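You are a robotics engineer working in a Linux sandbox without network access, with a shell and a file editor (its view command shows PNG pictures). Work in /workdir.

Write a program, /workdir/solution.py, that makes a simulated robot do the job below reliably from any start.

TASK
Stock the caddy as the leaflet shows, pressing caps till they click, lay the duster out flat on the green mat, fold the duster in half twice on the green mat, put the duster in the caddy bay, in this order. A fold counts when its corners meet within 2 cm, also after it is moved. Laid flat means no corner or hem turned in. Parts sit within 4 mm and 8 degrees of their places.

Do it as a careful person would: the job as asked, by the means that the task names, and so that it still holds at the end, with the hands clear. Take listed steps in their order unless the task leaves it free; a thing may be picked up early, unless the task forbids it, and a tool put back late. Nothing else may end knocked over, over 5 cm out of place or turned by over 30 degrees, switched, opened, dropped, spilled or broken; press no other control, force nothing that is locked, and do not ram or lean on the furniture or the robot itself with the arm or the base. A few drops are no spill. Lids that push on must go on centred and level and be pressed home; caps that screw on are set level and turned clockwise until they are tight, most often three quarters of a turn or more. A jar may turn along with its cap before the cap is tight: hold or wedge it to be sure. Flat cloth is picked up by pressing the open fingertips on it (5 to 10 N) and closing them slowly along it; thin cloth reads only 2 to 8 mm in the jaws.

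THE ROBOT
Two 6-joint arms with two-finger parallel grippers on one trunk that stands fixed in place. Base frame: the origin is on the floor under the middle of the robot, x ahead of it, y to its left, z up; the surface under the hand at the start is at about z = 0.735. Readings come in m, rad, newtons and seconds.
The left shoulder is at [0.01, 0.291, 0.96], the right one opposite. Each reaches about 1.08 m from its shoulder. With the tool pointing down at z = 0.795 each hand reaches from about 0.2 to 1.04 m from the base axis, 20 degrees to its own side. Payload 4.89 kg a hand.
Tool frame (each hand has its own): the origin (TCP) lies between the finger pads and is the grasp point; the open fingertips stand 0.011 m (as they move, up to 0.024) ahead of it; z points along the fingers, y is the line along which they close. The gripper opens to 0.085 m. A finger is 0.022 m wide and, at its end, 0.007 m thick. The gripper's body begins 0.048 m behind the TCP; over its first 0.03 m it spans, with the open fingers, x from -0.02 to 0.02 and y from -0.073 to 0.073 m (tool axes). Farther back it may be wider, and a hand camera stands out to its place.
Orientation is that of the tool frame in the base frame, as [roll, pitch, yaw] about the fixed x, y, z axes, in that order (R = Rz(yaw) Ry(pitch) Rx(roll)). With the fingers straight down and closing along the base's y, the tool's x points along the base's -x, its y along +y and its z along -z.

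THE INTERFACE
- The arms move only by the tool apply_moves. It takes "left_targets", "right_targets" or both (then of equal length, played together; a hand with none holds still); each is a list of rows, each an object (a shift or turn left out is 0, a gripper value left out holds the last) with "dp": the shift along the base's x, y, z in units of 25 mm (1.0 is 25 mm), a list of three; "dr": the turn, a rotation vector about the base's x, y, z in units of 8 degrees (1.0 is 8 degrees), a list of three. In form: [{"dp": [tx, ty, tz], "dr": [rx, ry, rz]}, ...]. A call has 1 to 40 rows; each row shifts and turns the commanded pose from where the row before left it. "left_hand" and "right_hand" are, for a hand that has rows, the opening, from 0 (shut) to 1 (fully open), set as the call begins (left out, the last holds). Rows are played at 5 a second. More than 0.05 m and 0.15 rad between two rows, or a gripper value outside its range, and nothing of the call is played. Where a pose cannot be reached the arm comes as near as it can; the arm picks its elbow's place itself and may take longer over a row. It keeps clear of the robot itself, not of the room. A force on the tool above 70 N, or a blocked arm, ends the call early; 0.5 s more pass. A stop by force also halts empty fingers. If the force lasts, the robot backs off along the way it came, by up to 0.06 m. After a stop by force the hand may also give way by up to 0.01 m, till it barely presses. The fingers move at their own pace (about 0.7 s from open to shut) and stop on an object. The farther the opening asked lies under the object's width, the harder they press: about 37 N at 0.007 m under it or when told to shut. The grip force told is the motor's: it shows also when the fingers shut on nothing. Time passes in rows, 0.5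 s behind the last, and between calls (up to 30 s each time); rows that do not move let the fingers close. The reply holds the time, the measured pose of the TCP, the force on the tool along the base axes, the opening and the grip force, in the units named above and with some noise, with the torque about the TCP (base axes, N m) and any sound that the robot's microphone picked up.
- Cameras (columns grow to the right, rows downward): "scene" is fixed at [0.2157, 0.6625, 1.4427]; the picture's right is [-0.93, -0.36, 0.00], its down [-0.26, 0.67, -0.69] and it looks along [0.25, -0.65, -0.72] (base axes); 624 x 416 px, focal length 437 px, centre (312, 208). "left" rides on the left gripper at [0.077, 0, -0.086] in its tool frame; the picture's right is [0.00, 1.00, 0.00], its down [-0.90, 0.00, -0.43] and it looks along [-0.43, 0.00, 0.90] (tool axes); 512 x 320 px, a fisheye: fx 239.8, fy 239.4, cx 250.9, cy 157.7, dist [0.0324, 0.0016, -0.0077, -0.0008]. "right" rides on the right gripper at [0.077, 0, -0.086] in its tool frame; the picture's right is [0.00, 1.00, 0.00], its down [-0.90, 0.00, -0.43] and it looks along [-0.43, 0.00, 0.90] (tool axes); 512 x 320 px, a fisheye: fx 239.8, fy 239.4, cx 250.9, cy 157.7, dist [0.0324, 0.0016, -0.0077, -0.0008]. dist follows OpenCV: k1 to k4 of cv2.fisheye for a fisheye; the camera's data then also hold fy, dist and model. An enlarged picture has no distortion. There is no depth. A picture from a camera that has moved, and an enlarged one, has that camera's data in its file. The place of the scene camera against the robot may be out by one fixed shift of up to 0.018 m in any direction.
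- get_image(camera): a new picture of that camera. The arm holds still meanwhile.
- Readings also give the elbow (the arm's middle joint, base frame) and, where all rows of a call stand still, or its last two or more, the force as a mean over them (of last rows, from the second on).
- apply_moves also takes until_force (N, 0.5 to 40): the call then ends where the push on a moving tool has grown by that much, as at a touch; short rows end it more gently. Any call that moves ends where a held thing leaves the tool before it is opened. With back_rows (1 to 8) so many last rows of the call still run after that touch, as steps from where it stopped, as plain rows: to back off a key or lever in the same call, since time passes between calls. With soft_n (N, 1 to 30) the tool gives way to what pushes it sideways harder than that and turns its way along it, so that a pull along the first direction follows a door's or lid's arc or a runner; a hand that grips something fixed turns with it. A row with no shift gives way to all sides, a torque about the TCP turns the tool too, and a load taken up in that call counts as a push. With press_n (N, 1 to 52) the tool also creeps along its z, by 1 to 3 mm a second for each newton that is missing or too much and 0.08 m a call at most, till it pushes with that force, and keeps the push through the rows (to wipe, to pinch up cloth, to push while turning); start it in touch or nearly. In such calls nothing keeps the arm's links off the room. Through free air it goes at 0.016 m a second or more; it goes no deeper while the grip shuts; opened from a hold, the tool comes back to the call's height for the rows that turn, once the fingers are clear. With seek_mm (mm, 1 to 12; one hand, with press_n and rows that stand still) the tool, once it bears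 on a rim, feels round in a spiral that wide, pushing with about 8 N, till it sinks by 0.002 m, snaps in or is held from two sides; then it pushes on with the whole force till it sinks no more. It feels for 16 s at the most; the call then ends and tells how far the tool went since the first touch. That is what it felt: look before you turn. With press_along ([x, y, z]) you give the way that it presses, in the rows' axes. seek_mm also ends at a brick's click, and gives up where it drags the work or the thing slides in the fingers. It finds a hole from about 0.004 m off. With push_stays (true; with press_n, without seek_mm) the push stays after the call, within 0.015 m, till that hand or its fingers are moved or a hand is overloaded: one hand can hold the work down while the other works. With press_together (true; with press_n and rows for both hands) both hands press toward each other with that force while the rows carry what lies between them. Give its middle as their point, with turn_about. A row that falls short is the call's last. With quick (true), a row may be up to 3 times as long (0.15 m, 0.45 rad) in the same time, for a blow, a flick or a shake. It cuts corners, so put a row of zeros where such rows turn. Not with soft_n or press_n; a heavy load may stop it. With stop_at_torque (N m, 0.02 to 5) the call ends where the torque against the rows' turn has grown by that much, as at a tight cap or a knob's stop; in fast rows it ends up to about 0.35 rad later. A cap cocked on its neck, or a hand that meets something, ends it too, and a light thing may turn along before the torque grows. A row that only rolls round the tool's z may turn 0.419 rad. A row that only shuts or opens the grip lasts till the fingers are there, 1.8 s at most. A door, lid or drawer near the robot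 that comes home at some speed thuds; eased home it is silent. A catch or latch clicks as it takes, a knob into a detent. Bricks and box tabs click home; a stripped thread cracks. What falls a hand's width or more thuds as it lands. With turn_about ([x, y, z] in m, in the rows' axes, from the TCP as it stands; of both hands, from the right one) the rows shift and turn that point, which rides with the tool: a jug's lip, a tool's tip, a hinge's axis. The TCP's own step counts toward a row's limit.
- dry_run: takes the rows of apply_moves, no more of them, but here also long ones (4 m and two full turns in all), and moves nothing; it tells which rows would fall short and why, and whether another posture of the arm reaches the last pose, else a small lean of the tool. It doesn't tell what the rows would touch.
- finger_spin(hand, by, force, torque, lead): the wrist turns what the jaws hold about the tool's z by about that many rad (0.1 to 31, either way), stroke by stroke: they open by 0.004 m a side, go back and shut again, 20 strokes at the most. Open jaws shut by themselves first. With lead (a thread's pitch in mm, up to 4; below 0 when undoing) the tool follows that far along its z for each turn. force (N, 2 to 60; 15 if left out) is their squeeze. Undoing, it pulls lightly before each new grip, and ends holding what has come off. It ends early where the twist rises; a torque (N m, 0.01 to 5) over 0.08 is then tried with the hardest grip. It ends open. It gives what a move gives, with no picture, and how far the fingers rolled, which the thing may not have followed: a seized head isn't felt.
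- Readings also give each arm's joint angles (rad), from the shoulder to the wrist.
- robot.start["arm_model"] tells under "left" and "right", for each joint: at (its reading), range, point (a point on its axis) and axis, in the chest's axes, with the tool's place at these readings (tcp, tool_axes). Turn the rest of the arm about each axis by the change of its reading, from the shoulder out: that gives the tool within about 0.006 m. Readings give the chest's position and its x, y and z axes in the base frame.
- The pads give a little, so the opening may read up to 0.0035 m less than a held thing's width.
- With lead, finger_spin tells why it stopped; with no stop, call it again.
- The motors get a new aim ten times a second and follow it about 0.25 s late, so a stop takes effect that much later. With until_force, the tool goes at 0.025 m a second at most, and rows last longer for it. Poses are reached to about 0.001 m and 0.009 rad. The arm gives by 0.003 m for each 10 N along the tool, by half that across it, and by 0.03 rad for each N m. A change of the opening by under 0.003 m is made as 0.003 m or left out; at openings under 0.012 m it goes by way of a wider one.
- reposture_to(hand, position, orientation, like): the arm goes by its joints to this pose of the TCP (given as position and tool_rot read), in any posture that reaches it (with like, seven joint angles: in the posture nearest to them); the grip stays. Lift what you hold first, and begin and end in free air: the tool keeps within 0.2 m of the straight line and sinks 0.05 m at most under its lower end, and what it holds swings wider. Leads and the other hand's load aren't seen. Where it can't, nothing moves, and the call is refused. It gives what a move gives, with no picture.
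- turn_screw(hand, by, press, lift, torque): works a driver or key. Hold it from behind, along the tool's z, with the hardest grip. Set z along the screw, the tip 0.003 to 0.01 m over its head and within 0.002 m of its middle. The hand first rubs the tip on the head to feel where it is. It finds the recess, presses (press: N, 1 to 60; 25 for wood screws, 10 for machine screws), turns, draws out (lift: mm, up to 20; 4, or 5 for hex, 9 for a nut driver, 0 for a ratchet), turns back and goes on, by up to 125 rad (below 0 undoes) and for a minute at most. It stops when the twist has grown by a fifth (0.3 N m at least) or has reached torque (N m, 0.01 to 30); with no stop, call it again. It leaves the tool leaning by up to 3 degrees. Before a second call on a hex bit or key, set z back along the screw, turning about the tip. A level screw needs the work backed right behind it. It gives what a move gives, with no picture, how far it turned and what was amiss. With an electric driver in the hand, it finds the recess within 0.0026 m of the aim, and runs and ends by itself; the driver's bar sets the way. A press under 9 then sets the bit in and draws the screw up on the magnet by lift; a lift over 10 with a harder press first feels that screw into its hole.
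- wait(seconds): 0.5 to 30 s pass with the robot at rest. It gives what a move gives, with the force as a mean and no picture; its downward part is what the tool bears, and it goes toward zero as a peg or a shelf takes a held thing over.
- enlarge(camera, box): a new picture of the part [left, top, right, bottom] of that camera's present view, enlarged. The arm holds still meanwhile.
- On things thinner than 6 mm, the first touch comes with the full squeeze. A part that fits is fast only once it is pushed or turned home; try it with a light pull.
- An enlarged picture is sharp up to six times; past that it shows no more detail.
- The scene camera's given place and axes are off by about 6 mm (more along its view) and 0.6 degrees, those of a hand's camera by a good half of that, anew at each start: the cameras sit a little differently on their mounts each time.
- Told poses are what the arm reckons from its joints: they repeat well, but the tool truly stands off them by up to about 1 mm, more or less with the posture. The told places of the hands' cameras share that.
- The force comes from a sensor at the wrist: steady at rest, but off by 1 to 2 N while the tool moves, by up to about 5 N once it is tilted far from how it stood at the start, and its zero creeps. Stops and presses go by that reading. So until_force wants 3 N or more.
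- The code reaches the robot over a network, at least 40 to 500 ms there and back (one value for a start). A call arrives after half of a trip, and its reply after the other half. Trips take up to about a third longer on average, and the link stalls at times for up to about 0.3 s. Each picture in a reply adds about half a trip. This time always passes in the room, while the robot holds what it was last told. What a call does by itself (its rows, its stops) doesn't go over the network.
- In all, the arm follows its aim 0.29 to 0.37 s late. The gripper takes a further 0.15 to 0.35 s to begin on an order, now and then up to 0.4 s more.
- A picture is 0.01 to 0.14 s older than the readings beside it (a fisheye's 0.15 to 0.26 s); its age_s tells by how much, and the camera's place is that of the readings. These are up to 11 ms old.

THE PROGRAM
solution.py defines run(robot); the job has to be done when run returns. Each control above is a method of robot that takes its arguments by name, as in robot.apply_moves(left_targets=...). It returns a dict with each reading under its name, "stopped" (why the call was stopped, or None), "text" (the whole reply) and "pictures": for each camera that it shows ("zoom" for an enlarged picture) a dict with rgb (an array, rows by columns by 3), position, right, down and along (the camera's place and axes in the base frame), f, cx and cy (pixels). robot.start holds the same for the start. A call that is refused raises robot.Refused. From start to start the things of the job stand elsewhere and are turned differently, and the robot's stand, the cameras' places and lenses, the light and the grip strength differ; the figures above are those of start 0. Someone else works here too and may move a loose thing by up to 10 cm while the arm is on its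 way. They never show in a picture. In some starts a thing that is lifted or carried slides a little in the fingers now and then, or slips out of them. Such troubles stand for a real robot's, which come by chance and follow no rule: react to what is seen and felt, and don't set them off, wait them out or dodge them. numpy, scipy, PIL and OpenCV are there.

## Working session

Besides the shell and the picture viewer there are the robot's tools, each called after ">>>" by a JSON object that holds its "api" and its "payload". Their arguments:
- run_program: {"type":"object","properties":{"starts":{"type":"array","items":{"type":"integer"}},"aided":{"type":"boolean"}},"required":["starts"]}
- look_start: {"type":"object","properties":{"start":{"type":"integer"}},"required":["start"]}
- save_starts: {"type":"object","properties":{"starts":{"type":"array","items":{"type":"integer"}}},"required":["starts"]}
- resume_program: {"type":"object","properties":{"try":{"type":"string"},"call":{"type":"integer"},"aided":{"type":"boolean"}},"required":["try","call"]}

Start 0 reads:
t: 0.0
left_position: [0.5545, 0.0829, 1.0345]
left_tool_rot: [-3.141, 0.0, 3.141]
left_force: [0.0, 0.0, 0.0]
left_wrist_torque: [0.0, 0.0, 0.0]
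left_gripper_width: 0.0852
left_grip_force: 0.0
left_joint angles: [0.374, 0.246, 0.0, 1.573, 1.819, 1.571, 0.374]
left_elbow: [0.154, 0.3759, 1.372]
right_position: [0.5398, -0.5371, 1.0337]
right_tool_rot: [3.141, 0.0, -3.141]
right_force: [0.0, 0.0, 0.0]
right_wrist_torque: [0.0, 0.0, 0.0]
right_gripper_width: 0.0852
right_grip_force: 0.2
right_joint angles: [-0.513, -0.002, 0.0, 1.855, 1.854, 1.571, -0.515]
right_elbow: [0.063, -0.413, 1.3851]
chest position: [0.0001, 0.0001, 0.9601]
chest axes: [[1.0, -0.0001, 0.0], [0.0001, 1.0, 0.0], [0.0, 0.0, 1.0]]
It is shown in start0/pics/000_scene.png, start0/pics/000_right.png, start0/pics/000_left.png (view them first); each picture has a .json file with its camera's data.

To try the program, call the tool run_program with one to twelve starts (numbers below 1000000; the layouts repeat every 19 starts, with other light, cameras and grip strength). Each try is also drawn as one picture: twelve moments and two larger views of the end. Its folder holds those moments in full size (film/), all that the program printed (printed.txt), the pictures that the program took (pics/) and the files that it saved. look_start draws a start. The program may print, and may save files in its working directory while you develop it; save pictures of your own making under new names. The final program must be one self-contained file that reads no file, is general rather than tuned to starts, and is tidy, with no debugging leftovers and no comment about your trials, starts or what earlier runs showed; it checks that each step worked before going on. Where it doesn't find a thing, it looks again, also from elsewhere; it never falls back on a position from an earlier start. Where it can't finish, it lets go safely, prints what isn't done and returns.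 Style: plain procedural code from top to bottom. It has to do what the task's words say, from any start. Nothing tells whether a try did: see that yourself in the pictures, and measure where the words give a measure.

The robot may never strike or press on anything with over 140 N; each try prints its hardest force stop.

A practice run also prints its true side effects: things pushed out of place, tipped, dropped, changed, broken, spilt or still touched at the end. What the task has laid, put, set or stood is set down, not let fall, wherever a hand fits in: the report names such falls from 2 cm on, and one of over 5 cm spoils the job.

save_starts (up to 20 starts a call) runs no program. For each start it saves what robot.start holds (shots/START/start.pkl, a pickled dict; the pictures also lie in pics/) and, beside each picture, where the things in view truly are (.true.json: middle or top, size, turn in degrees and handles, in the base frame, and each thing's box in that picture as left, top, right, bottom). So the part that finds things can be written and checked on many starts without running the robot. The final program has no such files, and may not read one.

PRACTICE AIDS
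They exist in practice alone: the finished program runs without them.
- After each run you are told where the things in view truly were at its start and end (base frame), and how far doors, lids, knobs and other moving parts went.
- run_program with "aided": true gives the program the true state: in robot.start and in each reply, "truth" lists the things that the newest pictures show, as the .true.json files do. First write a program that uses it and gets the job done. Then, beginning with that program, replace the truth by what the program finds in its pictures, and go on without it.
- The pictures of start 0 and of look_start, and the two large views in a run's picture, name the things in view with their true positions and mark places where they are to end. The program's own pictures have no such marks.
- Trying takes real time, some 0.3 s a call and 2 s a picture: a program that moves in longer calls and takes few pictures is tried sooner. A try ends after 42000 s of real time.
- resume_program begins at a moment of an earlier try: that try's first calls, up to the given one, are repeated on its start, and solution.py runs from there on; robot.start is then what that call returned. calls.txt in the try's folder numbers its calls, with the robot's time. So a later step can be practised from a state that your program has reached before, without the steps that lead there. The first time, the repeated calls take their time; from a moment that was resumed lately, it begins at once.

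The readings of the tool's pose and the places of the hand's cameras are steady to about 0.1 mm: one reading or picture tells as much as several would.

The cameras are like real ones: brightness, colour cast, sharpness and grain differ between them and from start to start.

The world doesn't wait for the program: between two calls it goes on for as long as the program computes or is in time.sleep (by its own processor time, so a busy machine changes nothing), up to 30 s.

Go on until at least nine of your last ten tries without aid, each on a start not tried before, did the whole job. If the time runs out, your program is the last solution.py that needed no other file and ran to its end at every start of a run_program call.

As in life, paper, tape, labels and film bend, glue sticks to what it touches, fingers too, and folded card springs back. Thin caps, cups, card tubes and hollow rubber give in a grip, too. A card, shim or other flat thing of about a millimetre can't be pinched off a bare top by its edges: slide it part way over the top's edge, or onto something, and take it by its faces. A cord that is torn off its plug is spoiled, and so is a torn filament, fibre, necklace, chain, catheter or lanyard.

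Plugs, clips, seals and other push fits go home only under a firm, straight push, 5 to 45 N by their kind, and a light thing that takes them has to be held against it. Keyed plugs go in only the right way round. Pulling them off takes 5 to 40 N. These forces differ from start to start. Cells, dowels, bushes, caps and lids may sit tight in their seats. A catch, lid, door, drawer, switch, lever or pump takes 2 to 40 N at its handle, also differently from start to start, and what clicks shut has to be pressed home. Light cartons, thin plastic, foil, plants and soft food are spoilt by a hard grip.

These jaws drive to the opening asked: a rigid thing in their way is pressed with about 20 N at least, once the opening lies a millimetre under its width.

```bash
cd /workdir; ls -laR . | head -50; cat start0/pics/*.json; nproc; free -g; python3 -c "import cv2, scipy, numpy, sys; print(cv2.__version__, scipy.__version__, numpy.__version__, sys.version)"; pip list 2>/dev/null
```

```text
.:
total 16
drwxr-xr-x  4 agent agent 4096 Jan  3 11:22 .
drwxr-xr-x 22 root  root  4096 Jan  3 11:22 ..
drwxr-xr-x  2 agent agent 4096 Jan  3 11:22 pics
drwxr-xr-x  3 agent agent 4096 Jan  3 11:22 start0

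./pics:
total 8
drwxr-xr-x 2 agent agent 4096 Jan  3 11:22 .
drwxr-xr-x 4 agent agent 4096 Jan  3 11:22 ..

./start0:
total 12
drwxr-xr-x 3 agent agent 4096 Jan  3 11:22 .
drwxr-xr-x 4 agent agent 4096 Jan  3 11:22 ..
drwxr-xr-x 2 agent agent 4096 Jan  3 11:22 pics

./start0/pics:
total 912
drwxr-xr-x 2 agent agent   4096 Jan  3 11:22 .
drwxr-xr-x 3 agent agent   4096 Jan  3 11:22 ..
-rw-r--r-- 1 agent agent    267 Jan  1  1970 000_left.json
-rw-r--r-- 1 agent agent 278838 Jan  1  1970 000_left.png
-rw-r--r-- 1 agent agent    269 Jan  1  1970 000_right.json
-rw-r--r-- 1 agent agent 262843 Jan  1  1970 000_right.png
-rw-r--r-- 1 agent agent    198 Jan  1  1970 000_scene.json
-rw-r--r-- 1 agent agent 364297 Jan  1  1970 000_scene.png
{"position": [0.477, 0.0839, 1.1195], "right": [0.0002, 1.0, 0.0], "down": [0.903, -0.0002, 0.4297], "along": [0.4297, -0.0002, -0.903], "f": 239.8, "cx": 250.9, "cy": 157.7, "fy": 239.4, "dist": [0.0324, 0.0016, -0.0077, -0.0008], "model": "fisheye", "age_s": 0.236}{"position": [0.4631, -0.5377, 1.12], "right": [0.0007, 1.0, -0.0004], "down": [0.9028, -0.0004, 0.43], "along": [0.43, -0.0007, -0.9028], "f": 239.8, "cx": 250.9, "cy": 157.7, "fy": 239.4, "dist": [0.0324, 0.0016, -0.0077, -0.0008], "model": "fisheye", "age_s": 0.236}{"position": [0.2157, 0.6625, 1.4427], "right": [-0.9326, -0.3609, 0.0], "down": [-0.2596, 0.6709, -0.6946], "along": [0.2507, -0.6478, -0.7194], "f": 437.0, "cx": 312.0, "cy": 208.0, "age_s": 0.05}2
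               total        used        free      shared  buff/cache   available
Mem:               3           0           3           0           0           3
Swap:              0           0           0
4.12.0 1.16.1 2.3.5 3.13.15 (main, Aug  5 2026, 12:25:43) [GCC 15.3.0]
```

View /workdir/start0/pics/000_scene.png

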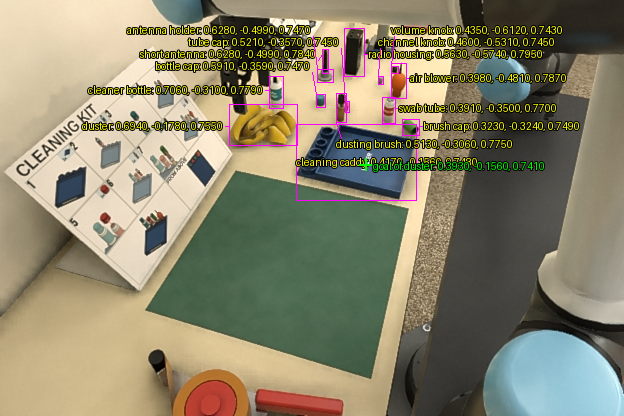

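View /workdir/start0/pics/000_right.png

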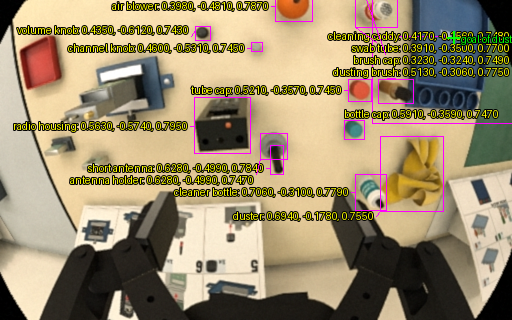

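View /workdir/start0/pics/000_left.png

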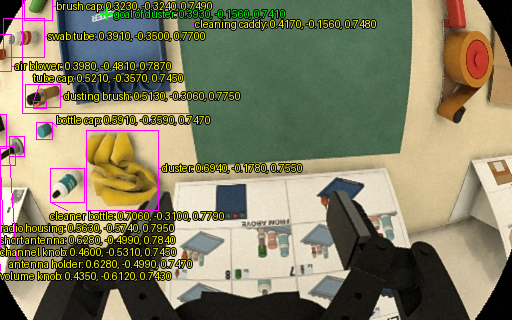

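>>> {"api": "save_starts", "payload": {"starts": [0,1,2,3,4,5,6,7,8,9,10,11,12,13,14,15,16,17,18]}}

```text
shots/0: start.pkl, pics/000_scene.true.json, pics/000_right.true.json, pics/000_left.true.json
shots/1: start.pkl, pics/000_scene.true.json, pics/000_right.true.json, pics/000_left.true.json
shots/2: start.pkl, pics/000_scene.true.json, pics/000_right.true.json, pics/000_left.true.json
shots/3: start.pkl, pics/000_scene.true.json, pics/000_right.true.json, pics/000_left.true.json
shots/4: start.pkl, pics/000_scene.true.json, pics/000_right.true.json, pics/000_left.true.json
shots/5: start.pkl, pics/000_scene.true.json, pics/000_right.true.json, pics/000_left.true.json
shots/6: start.pkl, pics/000_scene.true.json, pics/000_right.true.json, pics/000_left.true.json
shots/7: start.pkl, pics/000_scene.true.json, pics/000_right.true.json, pics/000_left.true.json
shots/8: start.pkl, pics/000_scene.true.json, pics/000_right.true.json, pics/000_left.true.json
shots/9: start.pkl, pics/000_scene.true.json, pics/000_right.true.json, pics/000_left.true.json
shots/10: start.pkl, pics/000_scene.true.json, pics/000_right.true.json, pics/000_left.true.json
shots/11: start.pkl, pics/000_scene.true.json, pics/000_right.true.json, pics/000_left.true.json
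shots/12: start.pkl, pics/000_scene.true.json, pics/000_right.true.json, pics/000_left.true.json
shots/13: start.pkl, pics/000_scene.true.json, pics/000_right.true.json, pics/000_left.true.json
shots/14: start.pkl, pics/000_scene.true.json, pics/000_right.true.json, pics/000_left.true.json
shots/15: start.pkl, pics/000_scene.true.json, pics/000_right.true.json, pics/000_left.true.json
shots/16: start.pkl, pics/000_scene.true.json, pics/000_right.true.json, pics/000_left.true.json
shots/17: start.pkl, pics/000_scene.true.json, pics/000_right.true.json, pics/000_left.true.json
shots/18: start.pkl, pics/000_scene.true.json, pics/000_right.true.json, pics/000_left.true.json
```

>>> {"api": "look_start", "payload": {"start": 1}}

```text
t: 0.0
left_position: [0.6026, 0.188, 1.0548]
left_tool_rot: [3.141, 0.001, 3.142]
left_force: [0.0, 0.0, 0.0]
left_wrist_torque: [0.0, 0.0, 0.0]
left_gripper_width: 0.0853
left_grip_force: 0.0
left_joint angles: [0.176, 0.215, 0.0, 1.557, 1.773, 1.571, 0.175]
left_elbow: [0.1479, 0.3971, 1.375]
right_position: [0.5376, -0.3524, 1.0762]
right_tool_rot: [3.14, 0.0, -3.142]
right_force: [0.0, 0.0, 0.0]
right_wrist_torque: [0.0, 0.0, 0.0]
right_gripper_width: 0.0853
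right_grip_force: 0.0
right_joint angles: [-0.141, -0.054, 0.0, 1.794, 1.74, 1.569, -0.141]
right_elbow: [0.0378, -0.4101, 1.3839]
chest position: [0.0, -0.0001, 0.9602]
chest axes: [[1.0, 0.0004, 0.0], [-0.0004, 1.0, 0.0], [0.0, 0.0, 1.0]]
pictures: runs/002_start1/pics/000_scene.png, runs/002_start1/pics/000_right.png, runs/002_start1/pics/000_left.png
```

```bash
cd /workdir; cat shots/0/pics/000_scene.true.json; echo; python3 -c "
import pickle
d=pickle.load(open('shots/0/start.pkl','rb'))
for k,v in d.items():
    if k!='pictures': print(k, ':', v)
for k,v in d['pictures'].items():
    print(k,{a:(b if a!='rgb' else b.shape) for a,b in v.items()})
"; ls shots/0/pics
```

```text
{"time_s": 0.0, "things": [{"name": "cleaning caddy", "centre": [0.417, -0.156, 0.748], "size": [0.202, 0.251, 0.026], "yaw": -88.0, "tilt": 0, "foot_top_z": [0.735, 0.761], "box": [296, 124, 416, 200]}, {"name": "cleaner bottle", "centre": [0.706, -0.31, 0.779], "size": [0.034, 0.034, 0.088], "yaw": -120.0, "tilt": 0, "foot_top_z": [0.735, 0.823], "box": [269, 76, 283, 108]}, {"name": "swab tube", "centre": [0.391, -0.35, 0.77], "size": [0.028, 0.028, 0.07], "yaw": -94.0, "tilt": 0, "foot_top_z": [0.735, 0.804], "box": [382, 97, 395, 123]}, {"name": "dusting brush", "centre": [0.513, -0.306, 0.775], "size": [0.028, 0.028, 0.08], "yaw": -5.0, "tilt": 0, "foot_top_z": [0.735, 0.815], "box": [336, 93, 346, 122]}, {"name": "air blower", "centre": [0.398, -0.481, 0.787], "size": [0.043, 0.043, 0.104], "yaw": 50.0, "tilt": 0, "foot_top_z": [0.735, 0.839], "box": [391, 63, 406, 98]}, {"name": "bottle cap", "centre": [0.591, -0.359, 0.747], "size": [0.027, 0.027, 0.025], "yaw": 0.0, "tilt": 0, "foot_top_z": [0.735, 0.76], "box": [316, 94, 325, 107]}, {"name": "tube cap", "centre": [0.521, -0.357,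 0.745], "size": [0.031, 0.031, 0.02], "yaw": -156.0, "tilt": 0, "foot_top_z": [0.735, 0.755], "box": [345, 101, 349, 112]}, {"name": "brush cap", "centre": [0.323, -0.324, 0.749], "size": [0.028, 0.028, 0.04], "yaw": 140.0, "tilt": 90, "foot_top_z": [0.735, 0.763], "box": [402, 119, 419, 135]}, {"name": "duster", "centre": [0.694, -0.178, 0.755], "corners": [[0.607, -0.146, 0.741], [0.612, -0.231, 0.739], [0.746, -0.27, 0.736], [0.757, -0.124, 0.74]], "top_z": 0.805, "own_corners": [[0.612, -0.231, 0.739], [0.607, -0.146, 0.741], [0.744, -0.201, 0.755], [0.746, -0.27, 0.736]], "lies_open": 0.21, "box": [229, 104, 297, 145]}, {"name": "green mat", "top": [0.458, 0.171, 0.737], "size": [0.4, 0.42], "yaw": -86.0}, {"name": "caddy bay", "top": [0.393, -0.156, 0.741], "size": [0.192, 0.192], "yaw": -88.0}, {"name": "radio housing", "centre": [0.563, -0.574, 0.795], "size": [0.063, 0.041, 0.12], "yaw": -86.0, "tilt": 0, "foot_top_z": [0.735, 0.855], "box": [344, 28, 364, 76]}, {"name": "short antenna", "centre": [0.628, -0.499, 0.784], "size": [0.017, 0.017, 0.086], "yaw": 94.0, "tilt": 0, "foot_top_z": [0.741, 0.827], "box": [322, 49, 328, 73]}, {"name": "channel knob", "centre": [0.46, -0.531, 0.745], "size": [0.015, 0.015, 0.02], "yaw": 94.0, "tilt": 0, "foot_top_z": [0.735, 0.755], "box": [378, 76, 383, 84]}, {"name": "antenna holder", "centre": [0.628, -0.499, 0.747], "size": [0.048, 0.048, 0.024], "yaw": -86.0, "tilt": 0, "foot_top_z": [0.735, 0.759], "box": [317, 69, 333, 82]}, {"name": "volume knob", "centre": [0.435, -0.612, 0.743], "size": [0.019, 0.019, 0.017], "yaw": 94.0, "tilt": 0, "foot_top_z": [0.735, 0.752], "box": [391, 66, 398, 73]}]}
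stopped : None
text : t: 0.0
left_position: [0.5545, 0.0829, 1.0345]
left_tool_rot: [-3.141, 0.0, 3.141]
left_force: [0.0, 0.0, 0.0]
left_wrist_torque: [0.0, 0.0, 0.0]
left_gripper_width: 0.0852
left_grip_force: 0.0
left_joint angles: [0.374, 0.246, 0.0, 1.573, 1.819, 1.571, 0.374]
left_elbow: [0.154, 0.3759, 1.372]
right_position: [0.5398, -0.5371, 1.0337]
right_tool_rot: [3.141, 0.0, -3.141]
right_force: [0.0, 0.0, 0.0]
right_wrist_torque: [0.0, 0.0, 0.0]
right_gripper_width: 0.0852
right_grip_force: 0.2
right_joint angles: [-0.513, -0.002, 0.0, 1.855, 1.854, 1.571, -0.515]
right_elbow: [0.063, -0.413, 1.3851]
chest position: [0.0001, 0.0001, 0.9601]
chest axes: [[1.0, -0.0001, 0.0], [0.0001, 1.0, 0.0], [0.0, 0.0, 1.0]]
t : 0.0
left_position : [0.5545, 0.0829, 1.0345]
left_tool_rot : [-3.141, 0.0, 3.141]
left_force : [0.0, 0.0, 0.0]
left_wrist_torque : [0.0, 0.0, 0.0]
left_gripper_width : 0.0852
left_grip_force : 0.0
left_joint angles : [0.374, 0.246, 0.0, 1.573, 1.819, 1.571, 0.374]
left_elbow : [0.154, 0.3759, 1.372]
right_position : [0.5398, -0.5371, 1.0337]
right_tool_rot : [3.141, 0.0, -3.141]
right_force : [0.0, 0.0, 0.0]
right_wrist_torque : [0.0, 0.0, 0.0]
right_gripper_width : 0.0852
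right_grip_force : 0.2
right_joint angles : [-0.513, -0.002, 0.0, 1.855, 1.854, 1.571, -0.515]
right_elbow : [0.063, -0.413, 1.3851]
chest position : [0.0001, 0.0001, 0.9601]
chest axes : [[1.0, -0.0001, 0.0], [0.0001, 1.0, 0.0], [0.0, 0.0, 1.0]]
arm_model : {'left': {'at': [0.3728, 0.24539, 0.0, 1.57272, 1.81811, 1.57149, 0.37298], 'range': [[-2.96706, 2.96706], [-1.65806, 1.95477], [0.0, 0.0], [0.03491, 2.86234], [-1.15192, 4.76475], [-2.96706, 2.96706], [-3.05433, 3.05433]], 'point': [[0.06, 0.42, 0.0], [0.0098, 0.2915, 0.0], [0.0098, 0.2915, 0.0], [0.1536, 0.3759, 0.4123], [0.5076, 0.2375, 0.3163], [0.4613, 0.1192, 0.3163], [0.5545, 0.0829, 0.2163]], 'axis': [[0.0, 0.0, -1.0], [0.3641, 0.9313, 0.0], [0.0, 0.0, 0.0], [0.3641, 0.9313, 0.0], [-0.3641, -0.9313, 0.0], [0.9313, -0.3641, 0.0], [-0.0002, -0.0006, 1.0]], 'slides': [False, False, False, False, False, False, False], 'tcp': [0.5545, 0.0829, 0.0743], 'tool_axes': [[-1.0, -0.0003, -0.0002], [-0.0003, 1.0, 0.0006], [0.0002, 0.0006, -1.0]]}, 'right': {'at': [-0.514, -0.00227, 0.0, 1.85563, 1.85354, 1.5708, -0.51435], 'range': [[-2.96706, 2.96706], [-1.65806, 1.95477], [0.0, 0.0], [0.03491, 2.86234], [-1.15192, 4.76475], [-2.96706, 2.96706], [-3.05433, 3.05433]], 'point': [[0.06, -0.42, 0.0], [0.1278, -0.2998, 0.0], [0.1278, -0.2998, 0.0], [0.0626, -0.4134, 0.425], [0.3904, -0.5985, 0.3157], [0.4529, -0.4879, 0.3157], [0.54, -0.5371, 0.2157]], 'axis': [[0.0, 0.0, 1.0], [0.4916, 0.8708, 0.0], [0.0, 0.0, 0.0], [0.4916, 0.8708, 0.0], [-0.4916, -0.8708, 0.0], [-0.8708, 0.4916, -0.0001], [0.0001, 0.0, -1.0]], 'slides': [False, False, False, False, False, False, False], 'tcp': [0.54, -0.5371, 0.0736], 'tool_axes': [[-1.0, -0.0003, -0.0001], [-0.0003, 1.0, 0.0], [0.0001, 0.0, -1.0]]}}
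scene {'position': array([0.2157, 0.6625, 1.4427]), 'right': array([-0.9326, -0.3609,  0.    ]), 'down': array([-0.2596,  0.6709, -0.6946]), 'along': array([ 0.2507, -0.6478, -0.7194]), 'f': 437.0, 'cx': 312.0, 'cy': 208.0, 'age_s': 0.05, 'rgb': (416, 624, 3)}
right {'position': array([ 0.4631, -0.5377,  1.12  ]), 'right': array([ 7.e-04,  1.e+00, -4.e-04]), 'down': array([ 9.028e-01, -4.000e-04,  4.300e-01]), 'along': array([ 4.300e-01, -7.000e-04, -9.028e-01]), 'f': 239.8, 'cx': 250.9, 'cy': 157.7, 'fy': 239.4, 'dist': array([ 0.0324,  0.0016, -0.0077, -0.0008]), 'model': 'fisheye', 'age_s': 0.236, 'rgb': (320, 512, 3)}
left {'position': array([0.477 , 0.0839, 1.1195]), 'right': array([2.e-04, 1.e+00, 0.e+00]), 'down': array([ 9.030e-01, -2.000e-04,  4.297e-01]), 'along': array([ 4.297e-01, -2.000e-04, -9.030e-01]), 'f': 239.8, 'cx': 250.9, 'cy': 157.7, 'fy': 239.4, 'dist': array([ 0.0324,  0.0016, -0.0077, -0.0008]), 'model': 'fisheye', 'age_s': 0.236, 'rgb': (320, 512, 3)}
000_left.json
000_left.png
000_left.true.json
000_right.json
000_right.png
000_right.true.json
000_scene.json
000_scene.png
000_scene.true.json
```

```bash
cd /workdir; mkdir -p v; python3 -c "
import pickle, numpy as np
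from PIL import Image
for g in range(0,19,6):
    ims=[pickle.load(open(f'shots/{i}/start.pkl','rb'))['pictures']['scene']['rgb'] for i in range(g,min(19,g+6))]
    W=Image.new('RGB',(624*3,416*2))
    for j,im in enumerate(ims): W.paste(Image.fromarray(im),(624*(j%3),416*(j//3)))
    W.save(f'v/scenes{g}.png')
"
```

```text
(no output)
```

View /workdir/v/scenes0.png

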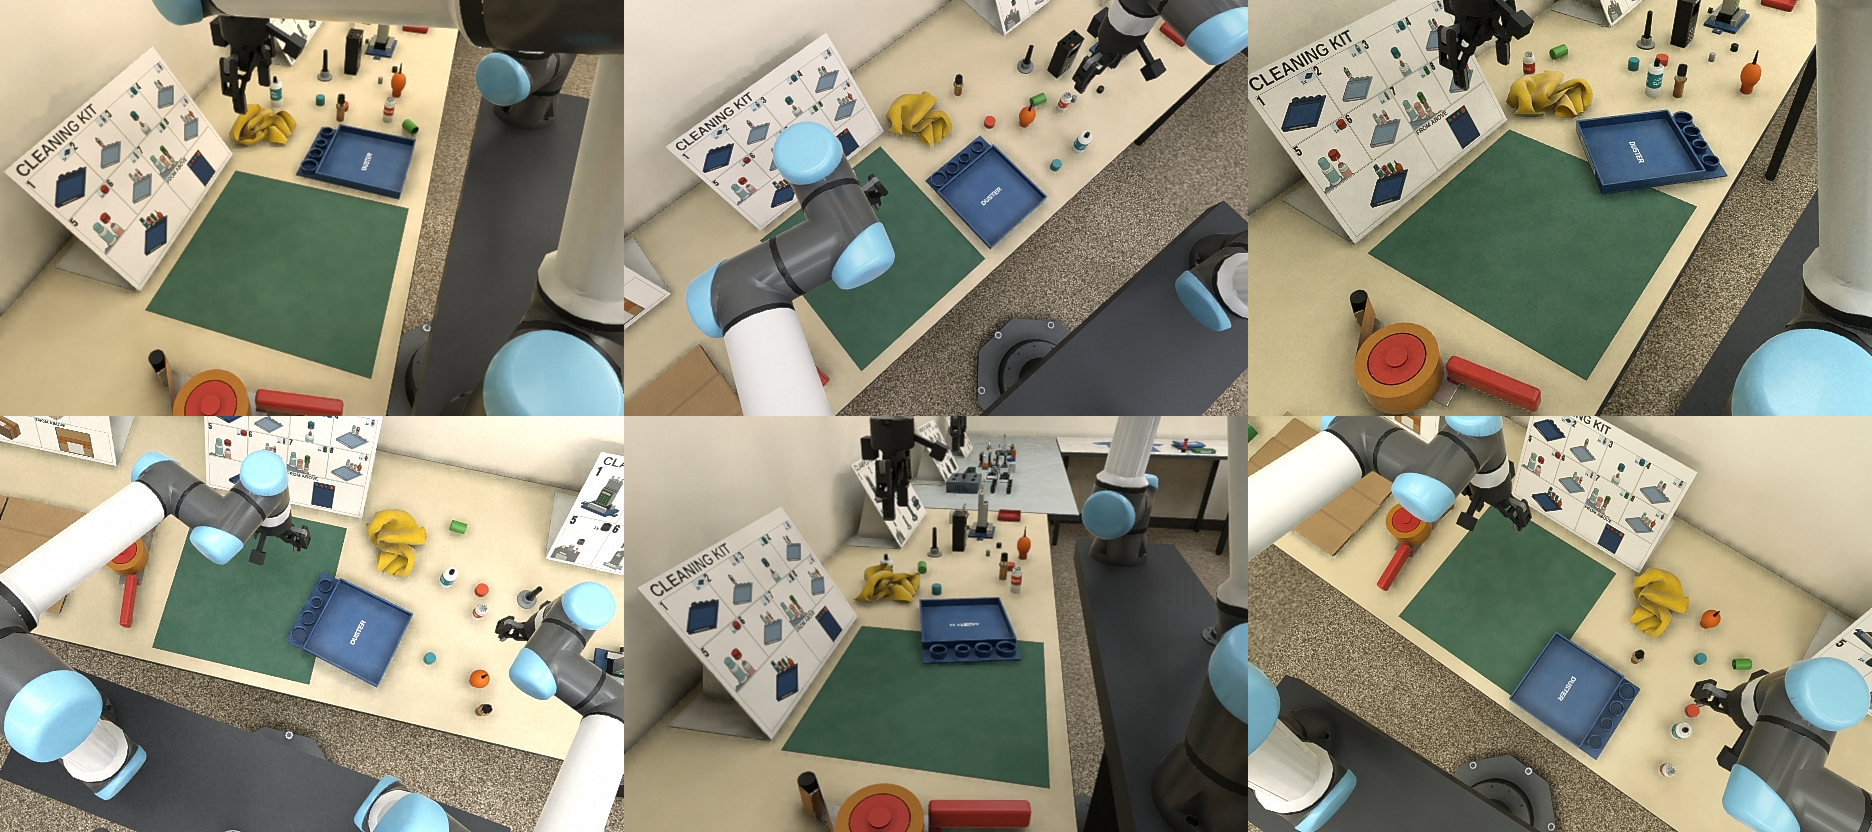

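View /workdir/v/scenes6.png

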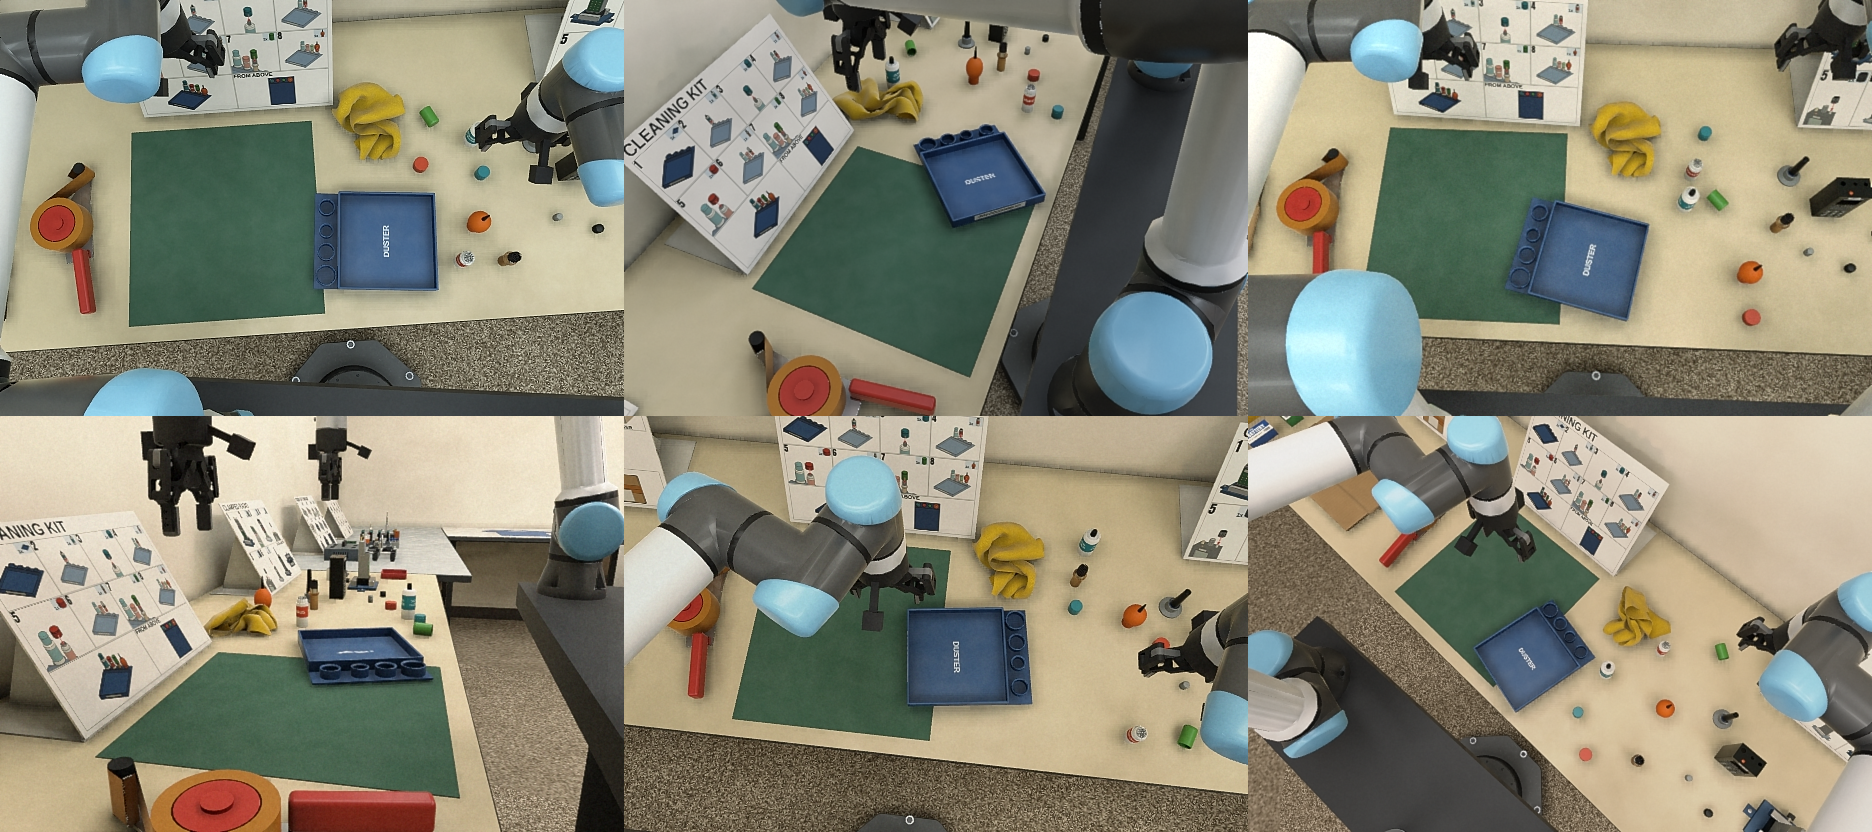

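View /workdir/v/scenes12.png

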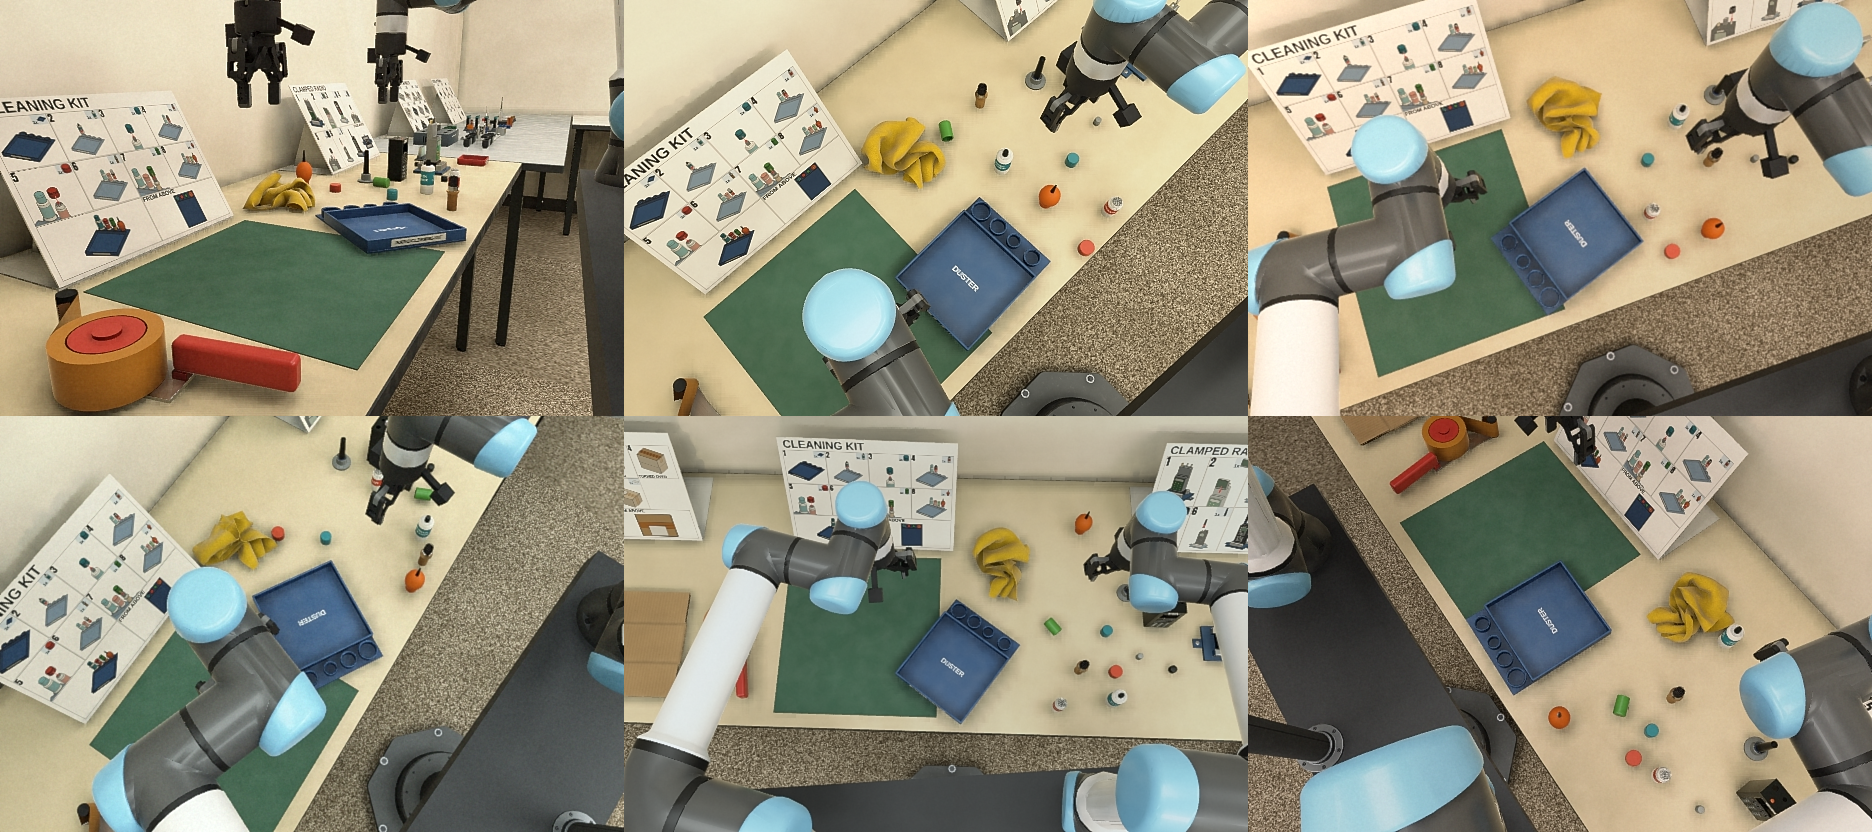

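```bash
cd /workdir; cat > truth.py <<'E'
import json,glob,pickle
def things(i):
    T={}
    for c in ('scene','left','right'):
        for t in json.load(open(f'shots/{i}/pics/000_{c}.true.json'))['things']:
            T.setdefault(t['name'],t)
    return T
E
python3 -c "
from truth import *
import numpy as np
for i in range(19):
    T=things(i)
    s=f'{i}: '
    for n in ['cleaning caddy','green mat','cleaner bottle','swab tube','dusting brush','air blower','bottle cap','tube cap','brush cap','duster']:
        t=T.get(n)
        if not t: s+=f'| {n} MISSING'; continue
        c=t.get('centre',t.get('top'))
        s+=f'|{n.split()[0][:5]}{n.split()[-1][0]} {c[0]:.2f},{c[1]:.2f}'
        if n in('cleaning caddy','green mat'): s+=f',{c[2]:.3f} y{t[\"yaw\"]:.0f}'
        if t.get('tilt',0): s+=f' T{t[\"tilt\"]}'
    print(s)
S={}
for i in range(19):
    for n,t in things(i).items():
        S.setdefault(n,set()).add(tuple(t.get('size',[])))
for n in S: print(n,S[n])
"
```

```text
0: |cleanc 0.42,-0.16,0.748 y-88|greenm 0.46,0.17,0.737 y-86|cleanb 0.71,-0.31|swabt 0.39,-0.35|dustib 0.51,-0.31|airb 0.40,-0.48|bottlc 0.59,-0.36|tubec 0.52,-0.36|brushc 0.32,-0.32 T90|dusted 0.69,-0.18
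1: |cleanc 0.56,-0.13,0.748 y-87|greenm 0.62,0.20,0.737 y-87|cleanb 0.50,-0.41|swabt 0.62,-0.46|dustib 0.84,-0.27|airb 0.65,-0.35|bottlc 0.50,-0.32|tubec 0.71,-0.27|brushc 0.67,-0.42 T90|dusted 0.83,-0.12
2: |cleanc 0.47,-0.07,0.749 y140|greenm 0.52,0.22,0.737 y-85|cleanb 0.58,-0.26|swabt 0.83,-0.13|dustib 0.53,-0.29|airb 0.41,-0.40|bottlc 0.67,-0.33|tubec 0.63,-0.39|brushc 0.84,-0.26 T90|dusted 0.74,-0.09
3: |cleanc 0.48,-0.08,0.749 y-8 T1|greenm 0.51,0.19,0.737 y-84|cleanb 0.68,-0.27|swabt 0.62,-0.36|dustib 0.39,-0.44|airb 0.46,-0.41|bottlc 0.47,-0.29|tubec 0.69,-0.36|brushc 0.83,-0.26 T90|dusted 0.73,-0.12
4: |cleanc 0.43,-0.04,0.749 y15 T1|greenm 0.47,0.18,0.737 y-89|cleanb 0.69,-0.26|swabt 0.33,-0.28|dustib 0.37,-0.35|airb 0.32,-0.52|bottlc 0.54,-0.22|tubec 0.36,-0.42|brushc 0.61,-0.36 T90|dusted 0.67,-0.20
5: |cleanc 0.47,-0.05,0.749 y176 T1|greenm 0.61,0.23,0.737 y-94|cleanb 0.51,-0.30|swabt 0.42,-0.32|dustib 0.62,-0.14|airb 0.80,-0.25|bottlc 0.70,-0.28|tubec 0.58,-0.31|brushc 0.74,-0.37 T90|dusted 0.77,-0.12
6: |cleanc 0.45,0.02,0.749 y1|greenm 0.48,0.34,0.737 y-84|cleanb 0.68,-0.19|swabt 0.42,-0.16|dustib 0.42,-0.25|airb 0.49,-0.19|bottlc 0.60,-0.21|tubec 0.62,-0.08|brushc 0.73,-0.10 T90|dusted 0.71,0.03
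7: |cleanc 0.38,-0.00,0.749 y-139 T1|greenm 0.46,0.22,0.737 y-91|cleanb 0.67,-0.21|swabt 0.33,-0.25|dustib 0.44,-0.38|airb 0.49,-0.30|bottlc 0.26,-0.25|tubec 0.35,-0.38|brushc 0.69,-0.37 T90|dusted 0.67,-0.14
8: |cleanc 0.43,0.07,0.749 y-13 T1|greenm 0.50,0.30,0.737 y-90|cleanb 0.55,-0.15|swabt 0.62,-0.17|dustib 0.50,-0.34|airb 0.40,-0.26|bottlc 0.71,-0.20|tubec 0.32,-0.27|brushc 0.56,-0.22 T90|dusted 0.69,-0.03
9: |cleanc 0.50,0.01,0.749 y22 T1|greenm 0.54,0.23,0.737 y-86|cleanb 0.44,-0.32|swabt 0.67,-0.18|dustib 0.68,-0.35|airb 0.78,-0.23|bottlc 0.40,-0.27|tubec 0.49,-0.41|brushc 0.39,-0.18 T90|dusted 0.79,-0.12
10: |cleanc 0.56,-0.13,0.749 y-173 T1|greenm 0.59,0.13,0.737 y-91|cleanb 0.83,-0.36|swabt 0.43,-0.46|dustib 0.75,-0.34|airb 0.67,-0.46|bottlc 0.69,-0.34|tubec 0.62,-0.52|brushc 0.44,-0.56 T90|dusted 0.78,-0.20
11: |cleanc 0.45,0.06,0.749 y-106 T1|greenm 0.54,0.27,0.737 y-93|cleanb 0.53,-0.12|swabt 0.67,-0.19|dustib 0.40,-0.30|airb 0.54,-0.28|bottlc 0.40,-0.12|tubec 0.34,-0.20|brushc 0.76,-0.32 T90|dusted 0.69,-0.08
12: |cleanc 0.51,-0.05,0.749 y-133|greenm 0.59,0.23,0.737 y-91|cleanb 0.51,-0.39|swabt 0.44,-0.39|dustib 0.42,-0.25|airb 0.82,-0.30|bottlc 0.57,-0.28|tubec 0.73,-0.30|brushc 0.64,-0.40 T90|dusted 0.79,-0.12
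13: |cleanc 0.54,0.02,0.749 y-172 T1|greenm 0.61,0.29,0.737 y-84|cleanb 0.68,-0.17|swabt 0.47,-0.29|dustib 0.83,-0.24|airb 0.56,-0.20|bottlc 0.60,-0.30|tubec 0.44,-0.19|brushc 0.82,-0.13 T90|dusted 0.83,-0.02
14: |cleanc 0.53,0.06,0.749 y19 T1|greenm 0.60,0.32,0.737 y-88|cleanb 0.71,-0.25|swabt 0.53,-0.12|dustib 0.60,-0.29|airb 0.46,-0.23|bottlc 0.65,-0.16|tubec 0.44,-0.14|brushc 0.67,-0.33 T90|dusted 0.80,-0.03
15: |cleanc 0.55,-0.04,0.749 y65 T1|greenm 0.58,0.24,0.737 y-84|cleanb 0.50,-0.37|swabt 0.67,-0.41|dustib 0.46,-0.32|airb 0.44,-0.25|bottlc 0.68,-0.22|tubec 0.77,-0.16|brushc 0.56,-0.46 T90|dusted 0.84,-0.07
16: |cleanc 0.45,-0.04,0.749 y-131|greenm 0.53,0.20,0.737 y-95|cleanb 0.32,-0.41|swabt 0.31,-0.28|dustib 0.40,-0.34|airb 0.78,-0.40|bottlc 0.49,-0.42|tubec 0.39,-0.43|brushc 0.51,-0.29 T90|dusted 0.69,-0.17
17: |cleanc 0.40,-0.02,0.749 y88 T1|greenm 0.49,0.19,0.737 y-90|cleanb 0.71,-0.28|swabt 0.42,-0.41|dustib 0.54,-0.31|airb 0.32,-0.21|bottlc 0.46,-0.34|tubec 0.40,-0.36|brushc 0.44,-0.26 T90|dusted 0.69,-0.18
18: |cleanc 0.57,-0.13,0.748 y-93|greenm 0.65,0.19,0.737 y-93|cleanb 0.71,-0.28|swabt 0.50,-0.43|dustib 0.56,-0.38|airb 0.44,-0.30|bottlc 0.62,-0.28|tubec 0.70,-0.41|brushc 0.63,-0.40 T90|dusted 0.82,-0.19
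cleaning caddy {(0.202, 0.251, 0.026)}
cleaner bottle {(0.034, 0.034, 0.088)}
swab tube {(0.028, 0.028, 0.07)}
dusting brush {(0.028, 0.028, 0.08)}
air blower {(0.043, 0.043, 0.104)}
bottle cap {(0.027, 0.027, 0.025)}
tube cap {(0.031, 0.031, 0.02)}
brush cap {(0.028, 0.028, 0.04)}
duster {()}
green mat {(0.4, 0.42)}
caddy bay {(0.192, 0.192)}
radio housing {(0.063, 0.041, 0.12)}
short antenna {(0.017, 0.017, 0.086)}
channel knob {(0.015, 0.015, 0.02)}
antenna holder {(0.048, 0.048, 0.024)}
volume knob {(0.019, 0.019, 0.017)}
leaflet {(0.42, 0.193, 0.265)}
red tape gun {(0.307, 0.125, 0.058)}
```

```bash
cd /workdir; cat > solution.py <<'E'
import numpy as np, time, pickle
from PIL import Image
from scipy.spatial.transform import Rotation as Ro
def run(robot):
    s=robot.start
    print(s.keys()); print(s.get('truth'))
    print([a for a in dir(robot) if not a.startswith('_')])
    t=time.time()
    r=robot.apply_moves(left_targets=[{"dp":[0,0,0],"dr":[0,-0.5,0]}]*8)
    print(time.time()-t, r['text'], r['pictures'].keys())
    r=robot.get_image(camera='left'); print(r['text'], r['pictures'].keys())
    for box in ([130,60,260,160],[250,60,380,160],[130,140,260,240],[250,140,380,240],[0,0,512,320]):
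        r=robot.enlarge(camera='left',box=box); print(r['text'], {k:(v if k!='rgb' else v.shape) for k,v in r['pictures']['zoom'].items()})
    for box in ([0,50,120,170],[110,50,230,170],[0,160,130,290],[100,130,230,260],[260,60,420,150],[290,120,420,205]):
        r=robot.enlarge(camera='scene',box=box); print(r['text'], {k:(v if k!='rgb' else v.shape) for k,v in r['pictures']['zoom'].items()})
E
```

```text
(no output)
```

>>> {"api": "run_program", "payload": {"starts": [0], "aided": true}}

```text
start 0: the program ran to its end; ended at 5 s after 13 calls; force stops 0; side effects: none; picture: runs/003_start0/film.png
truly, at the start (base frame, m): cleaning caddy middle [0.417, -0.156, 0.748], turned -88.0 degrees; cleaner bottle middle [0.706, -0.31, 0.779], turned -120.0 degrees; swab tube middle [0.391, -0.35, 0.77], turned -94.0 degrees; dusting brush middle [0.513, -0.306, 0.775], turned -5.0 degrees; air blower middle [0.398, -0.481, 0.787], turned 50.0 degrees; bottle cap middle [0.591, -0.359, 0.747], turned 0.0 degrees; tube cap middle [0.521, -0.357, 0.745], turned -156.0 degrees; brush cap middle [0.323, -0.324, 0.749], turned 140.0 degrees; duster middle [0.694, -0.178, 0.755], its own corners [[0.612, -0.231, 0.739], [0.607, -0.146, 0.741], [0.744, -0.201, 0.755], [0.746, -0.27, 0.736]], 21% lying open; green mat top [0.458, 0.171, 0.737], turned -86.0 degrees; caddy bay top [0.393, -0.156, 0.741], turned -88.0 degrees; radio housing middle [0.563, -0.574, 0.795], turned -86.0 degrees; short antenna middle [0.628, -0.499, 0.784], turned 94.0 degrees; channel knob middle [0.46, -0.531, 0.745], turned 94.0 degrees; antenna holder middle [0.628, -0.499, 0.747], turned -86.0 degrees; volume knob middle [0.435, -0.612, 0.743], turned 94.0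 degrees
truly, at the end (base frame, m): cleaning caddy middle [0.417, -0.156, 0.748], turned -88.0 degrees; cleaner bottle middle [0.706, -0.31, 0.779], turned -120.0 degrees; swab tube middle [0.391, -0.35, 0.77], turned -94.0 degrees; dusting brush middle [0.513, -0.306, 0.775], turned -5.0 degrees; air blower middle [0.398, -0.481, 0.787], turned 50.0 degrees; bottle cap middle [0.591, -0.359, 0.747], turned 0.0 degrees; tube cap middle [0.521, -0.357, 0.745], turned -156.0 degrees; brush cap middle [0.323, -0.324, 0.749], turned 140.0 degrees; duster middle [0.694, -0.178, 0.755], its own corners [[0.612, -0.231, 0.739], [0.607, -0.146, 0.741], [0.744, -0.201, 0.755], [0.746, -0.27, 0.736]], 21% lying open; green mat top [0.458, 0.171, 0.737], turned -86.0 degrees; caddy bay top [0.393, -0.156, 0.741], turned -88.0 degrees; radio housing middle [0.563, -0.574, 0.795], turned -86.0 degrees; short antenna middle [0.628, -0.499, 0.784], turned 94.0 degrees; channel knob middle [0.46, -0.531, 0.745], turned 94.0 degrees; antenna holder middle [0.628, -0.499, 0.747], turned -86.0 degrees; volume knob middle [0.435, -0.612, 0.743], turned 94.0 degrees
), 'f': 841.2, 'cx': 478.7, 'cy': 126.2, 'age_s': 0.244, 'rgb': (512, 512, 3)}
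3.45 times; it has an f, cx and cy of its own {'position': array([0.4435, 0.0842, 1.0657]), 'right': array([1.4e-03, 1.0e+00, 4.0e-04]), 'down': array([ 0.5395, -0.0011,  0.842 ]), 'along': array([ 0.842 , -0.001 , -0.5395]), 'f': 826.9, 'cx': 2.8, 'cy': 126.9, 'age_s': 0.221, 'rgb': (512, 512, 3)}
0.50 times; it has an f, cx and cy of its own {'position': array([0.4435, 0.0842, 1.0656]), 'right': array([1.4e-03, 1.0e+00, 4.0e-04]), 'down': array([ 0.5396, -0.0011,  0.842 ]), 'along': array([ 0.842 , -0.001 , -0.5396]), 'f': 119.4, 'cx': 255.8, 'cy': 255.8, 'age_s': 0.232, 'rgb': (512, 512, 3)}
3.47 times; it has an f, cx and cy of its own {'position': array([0.2157, 0.6625, 1.4427]), 'right': array([-0.9326, -0.3609,  0.    ]), 'down': array([-0.2596,  0.6709, -0.6946]), 'along': array([ 0.2507, -0.6478, -0.7194]), 'f': 1514.8, 'cx': 1081.6, 'cy': 547.7, 'age_s': 0.046, 'rgb': (416, 624, 3)}
3.47 times; it has an f, cx and cy of its own {'position': array([0.2157, 0.6625, 1.4427]), 'right': array([-0.9326, -0.3609,  0.    ]), 'down': array([-0.2596,  0.6709, -0.6946]), 'along': array([ 0.2507, -0.6478, -0.7194]), 'f': 1514.8, 'cx': 804.3, 'cy': 547.7, 'age_s': 0.047, 'rgb': (416, 624, 3)}
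3.20 times; it has an f, cx and cy of its own {'position': array([0.2157, 0.6625, 1.4427]), 'right': array([-0.9326, -0.3609,  0.    ]), 'down': array([-0.2596,  0.6709, -0.6946]), 'along': array([ 0.2507, -0.6478, -0.7194]), 'f': 1398.3, 'cx': 998.4, 'cy': 153.6, 'age_s': 0.047, 'rgb': (416, 624, 3)}
3.20 times; it has an f, cx and cy of its own {'position': array([0.2157, 0.6625, 1.4427]), 'right': array([-0.9326, -0.3609,  0.    ]), 'down': array([-0.2596,  0.6709, -0.6946]), 'along': array([ 0.2507, -0.6478, -0.7194]), 'f': 1398.3, 'cx': 782.4, 'cy': 249.6, 'age_s': 0.035, 'rgb': (416, 624, 3)}
3.90 times; it has an f, cx and cy of its own {'position': array([0.2157, 0.6625, 1.4427]), 'right': array([-0.9326, -0.3609,  0.    ]), 'down': array([-0.2596,  0.6709, -0.6946]), 'along': array([ 0.2507, -0.6478, -0.7194]), 'f': 1704.1, 'cx': 202.8, 'cy': 609.7, 'age_s': 0.022, 'rgb': (416, 624, 3)}
4.80 times; it has an f, cx and cy of its own {'position': array([0.2157, 0.6625, 1.4427]), 'right': array([-0.9326, -0.3609,  0.    ]), 'down': array([-0.2596,  0.6709, -0.6946]), 'along': array([ 0.2507, -0.6478, -0.7194]), 'f': 2097.4, 'cx': 105.6, 'cy': 426.4, 'age_s': 0.032, 'rgb': (416, 624, 3)}
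```

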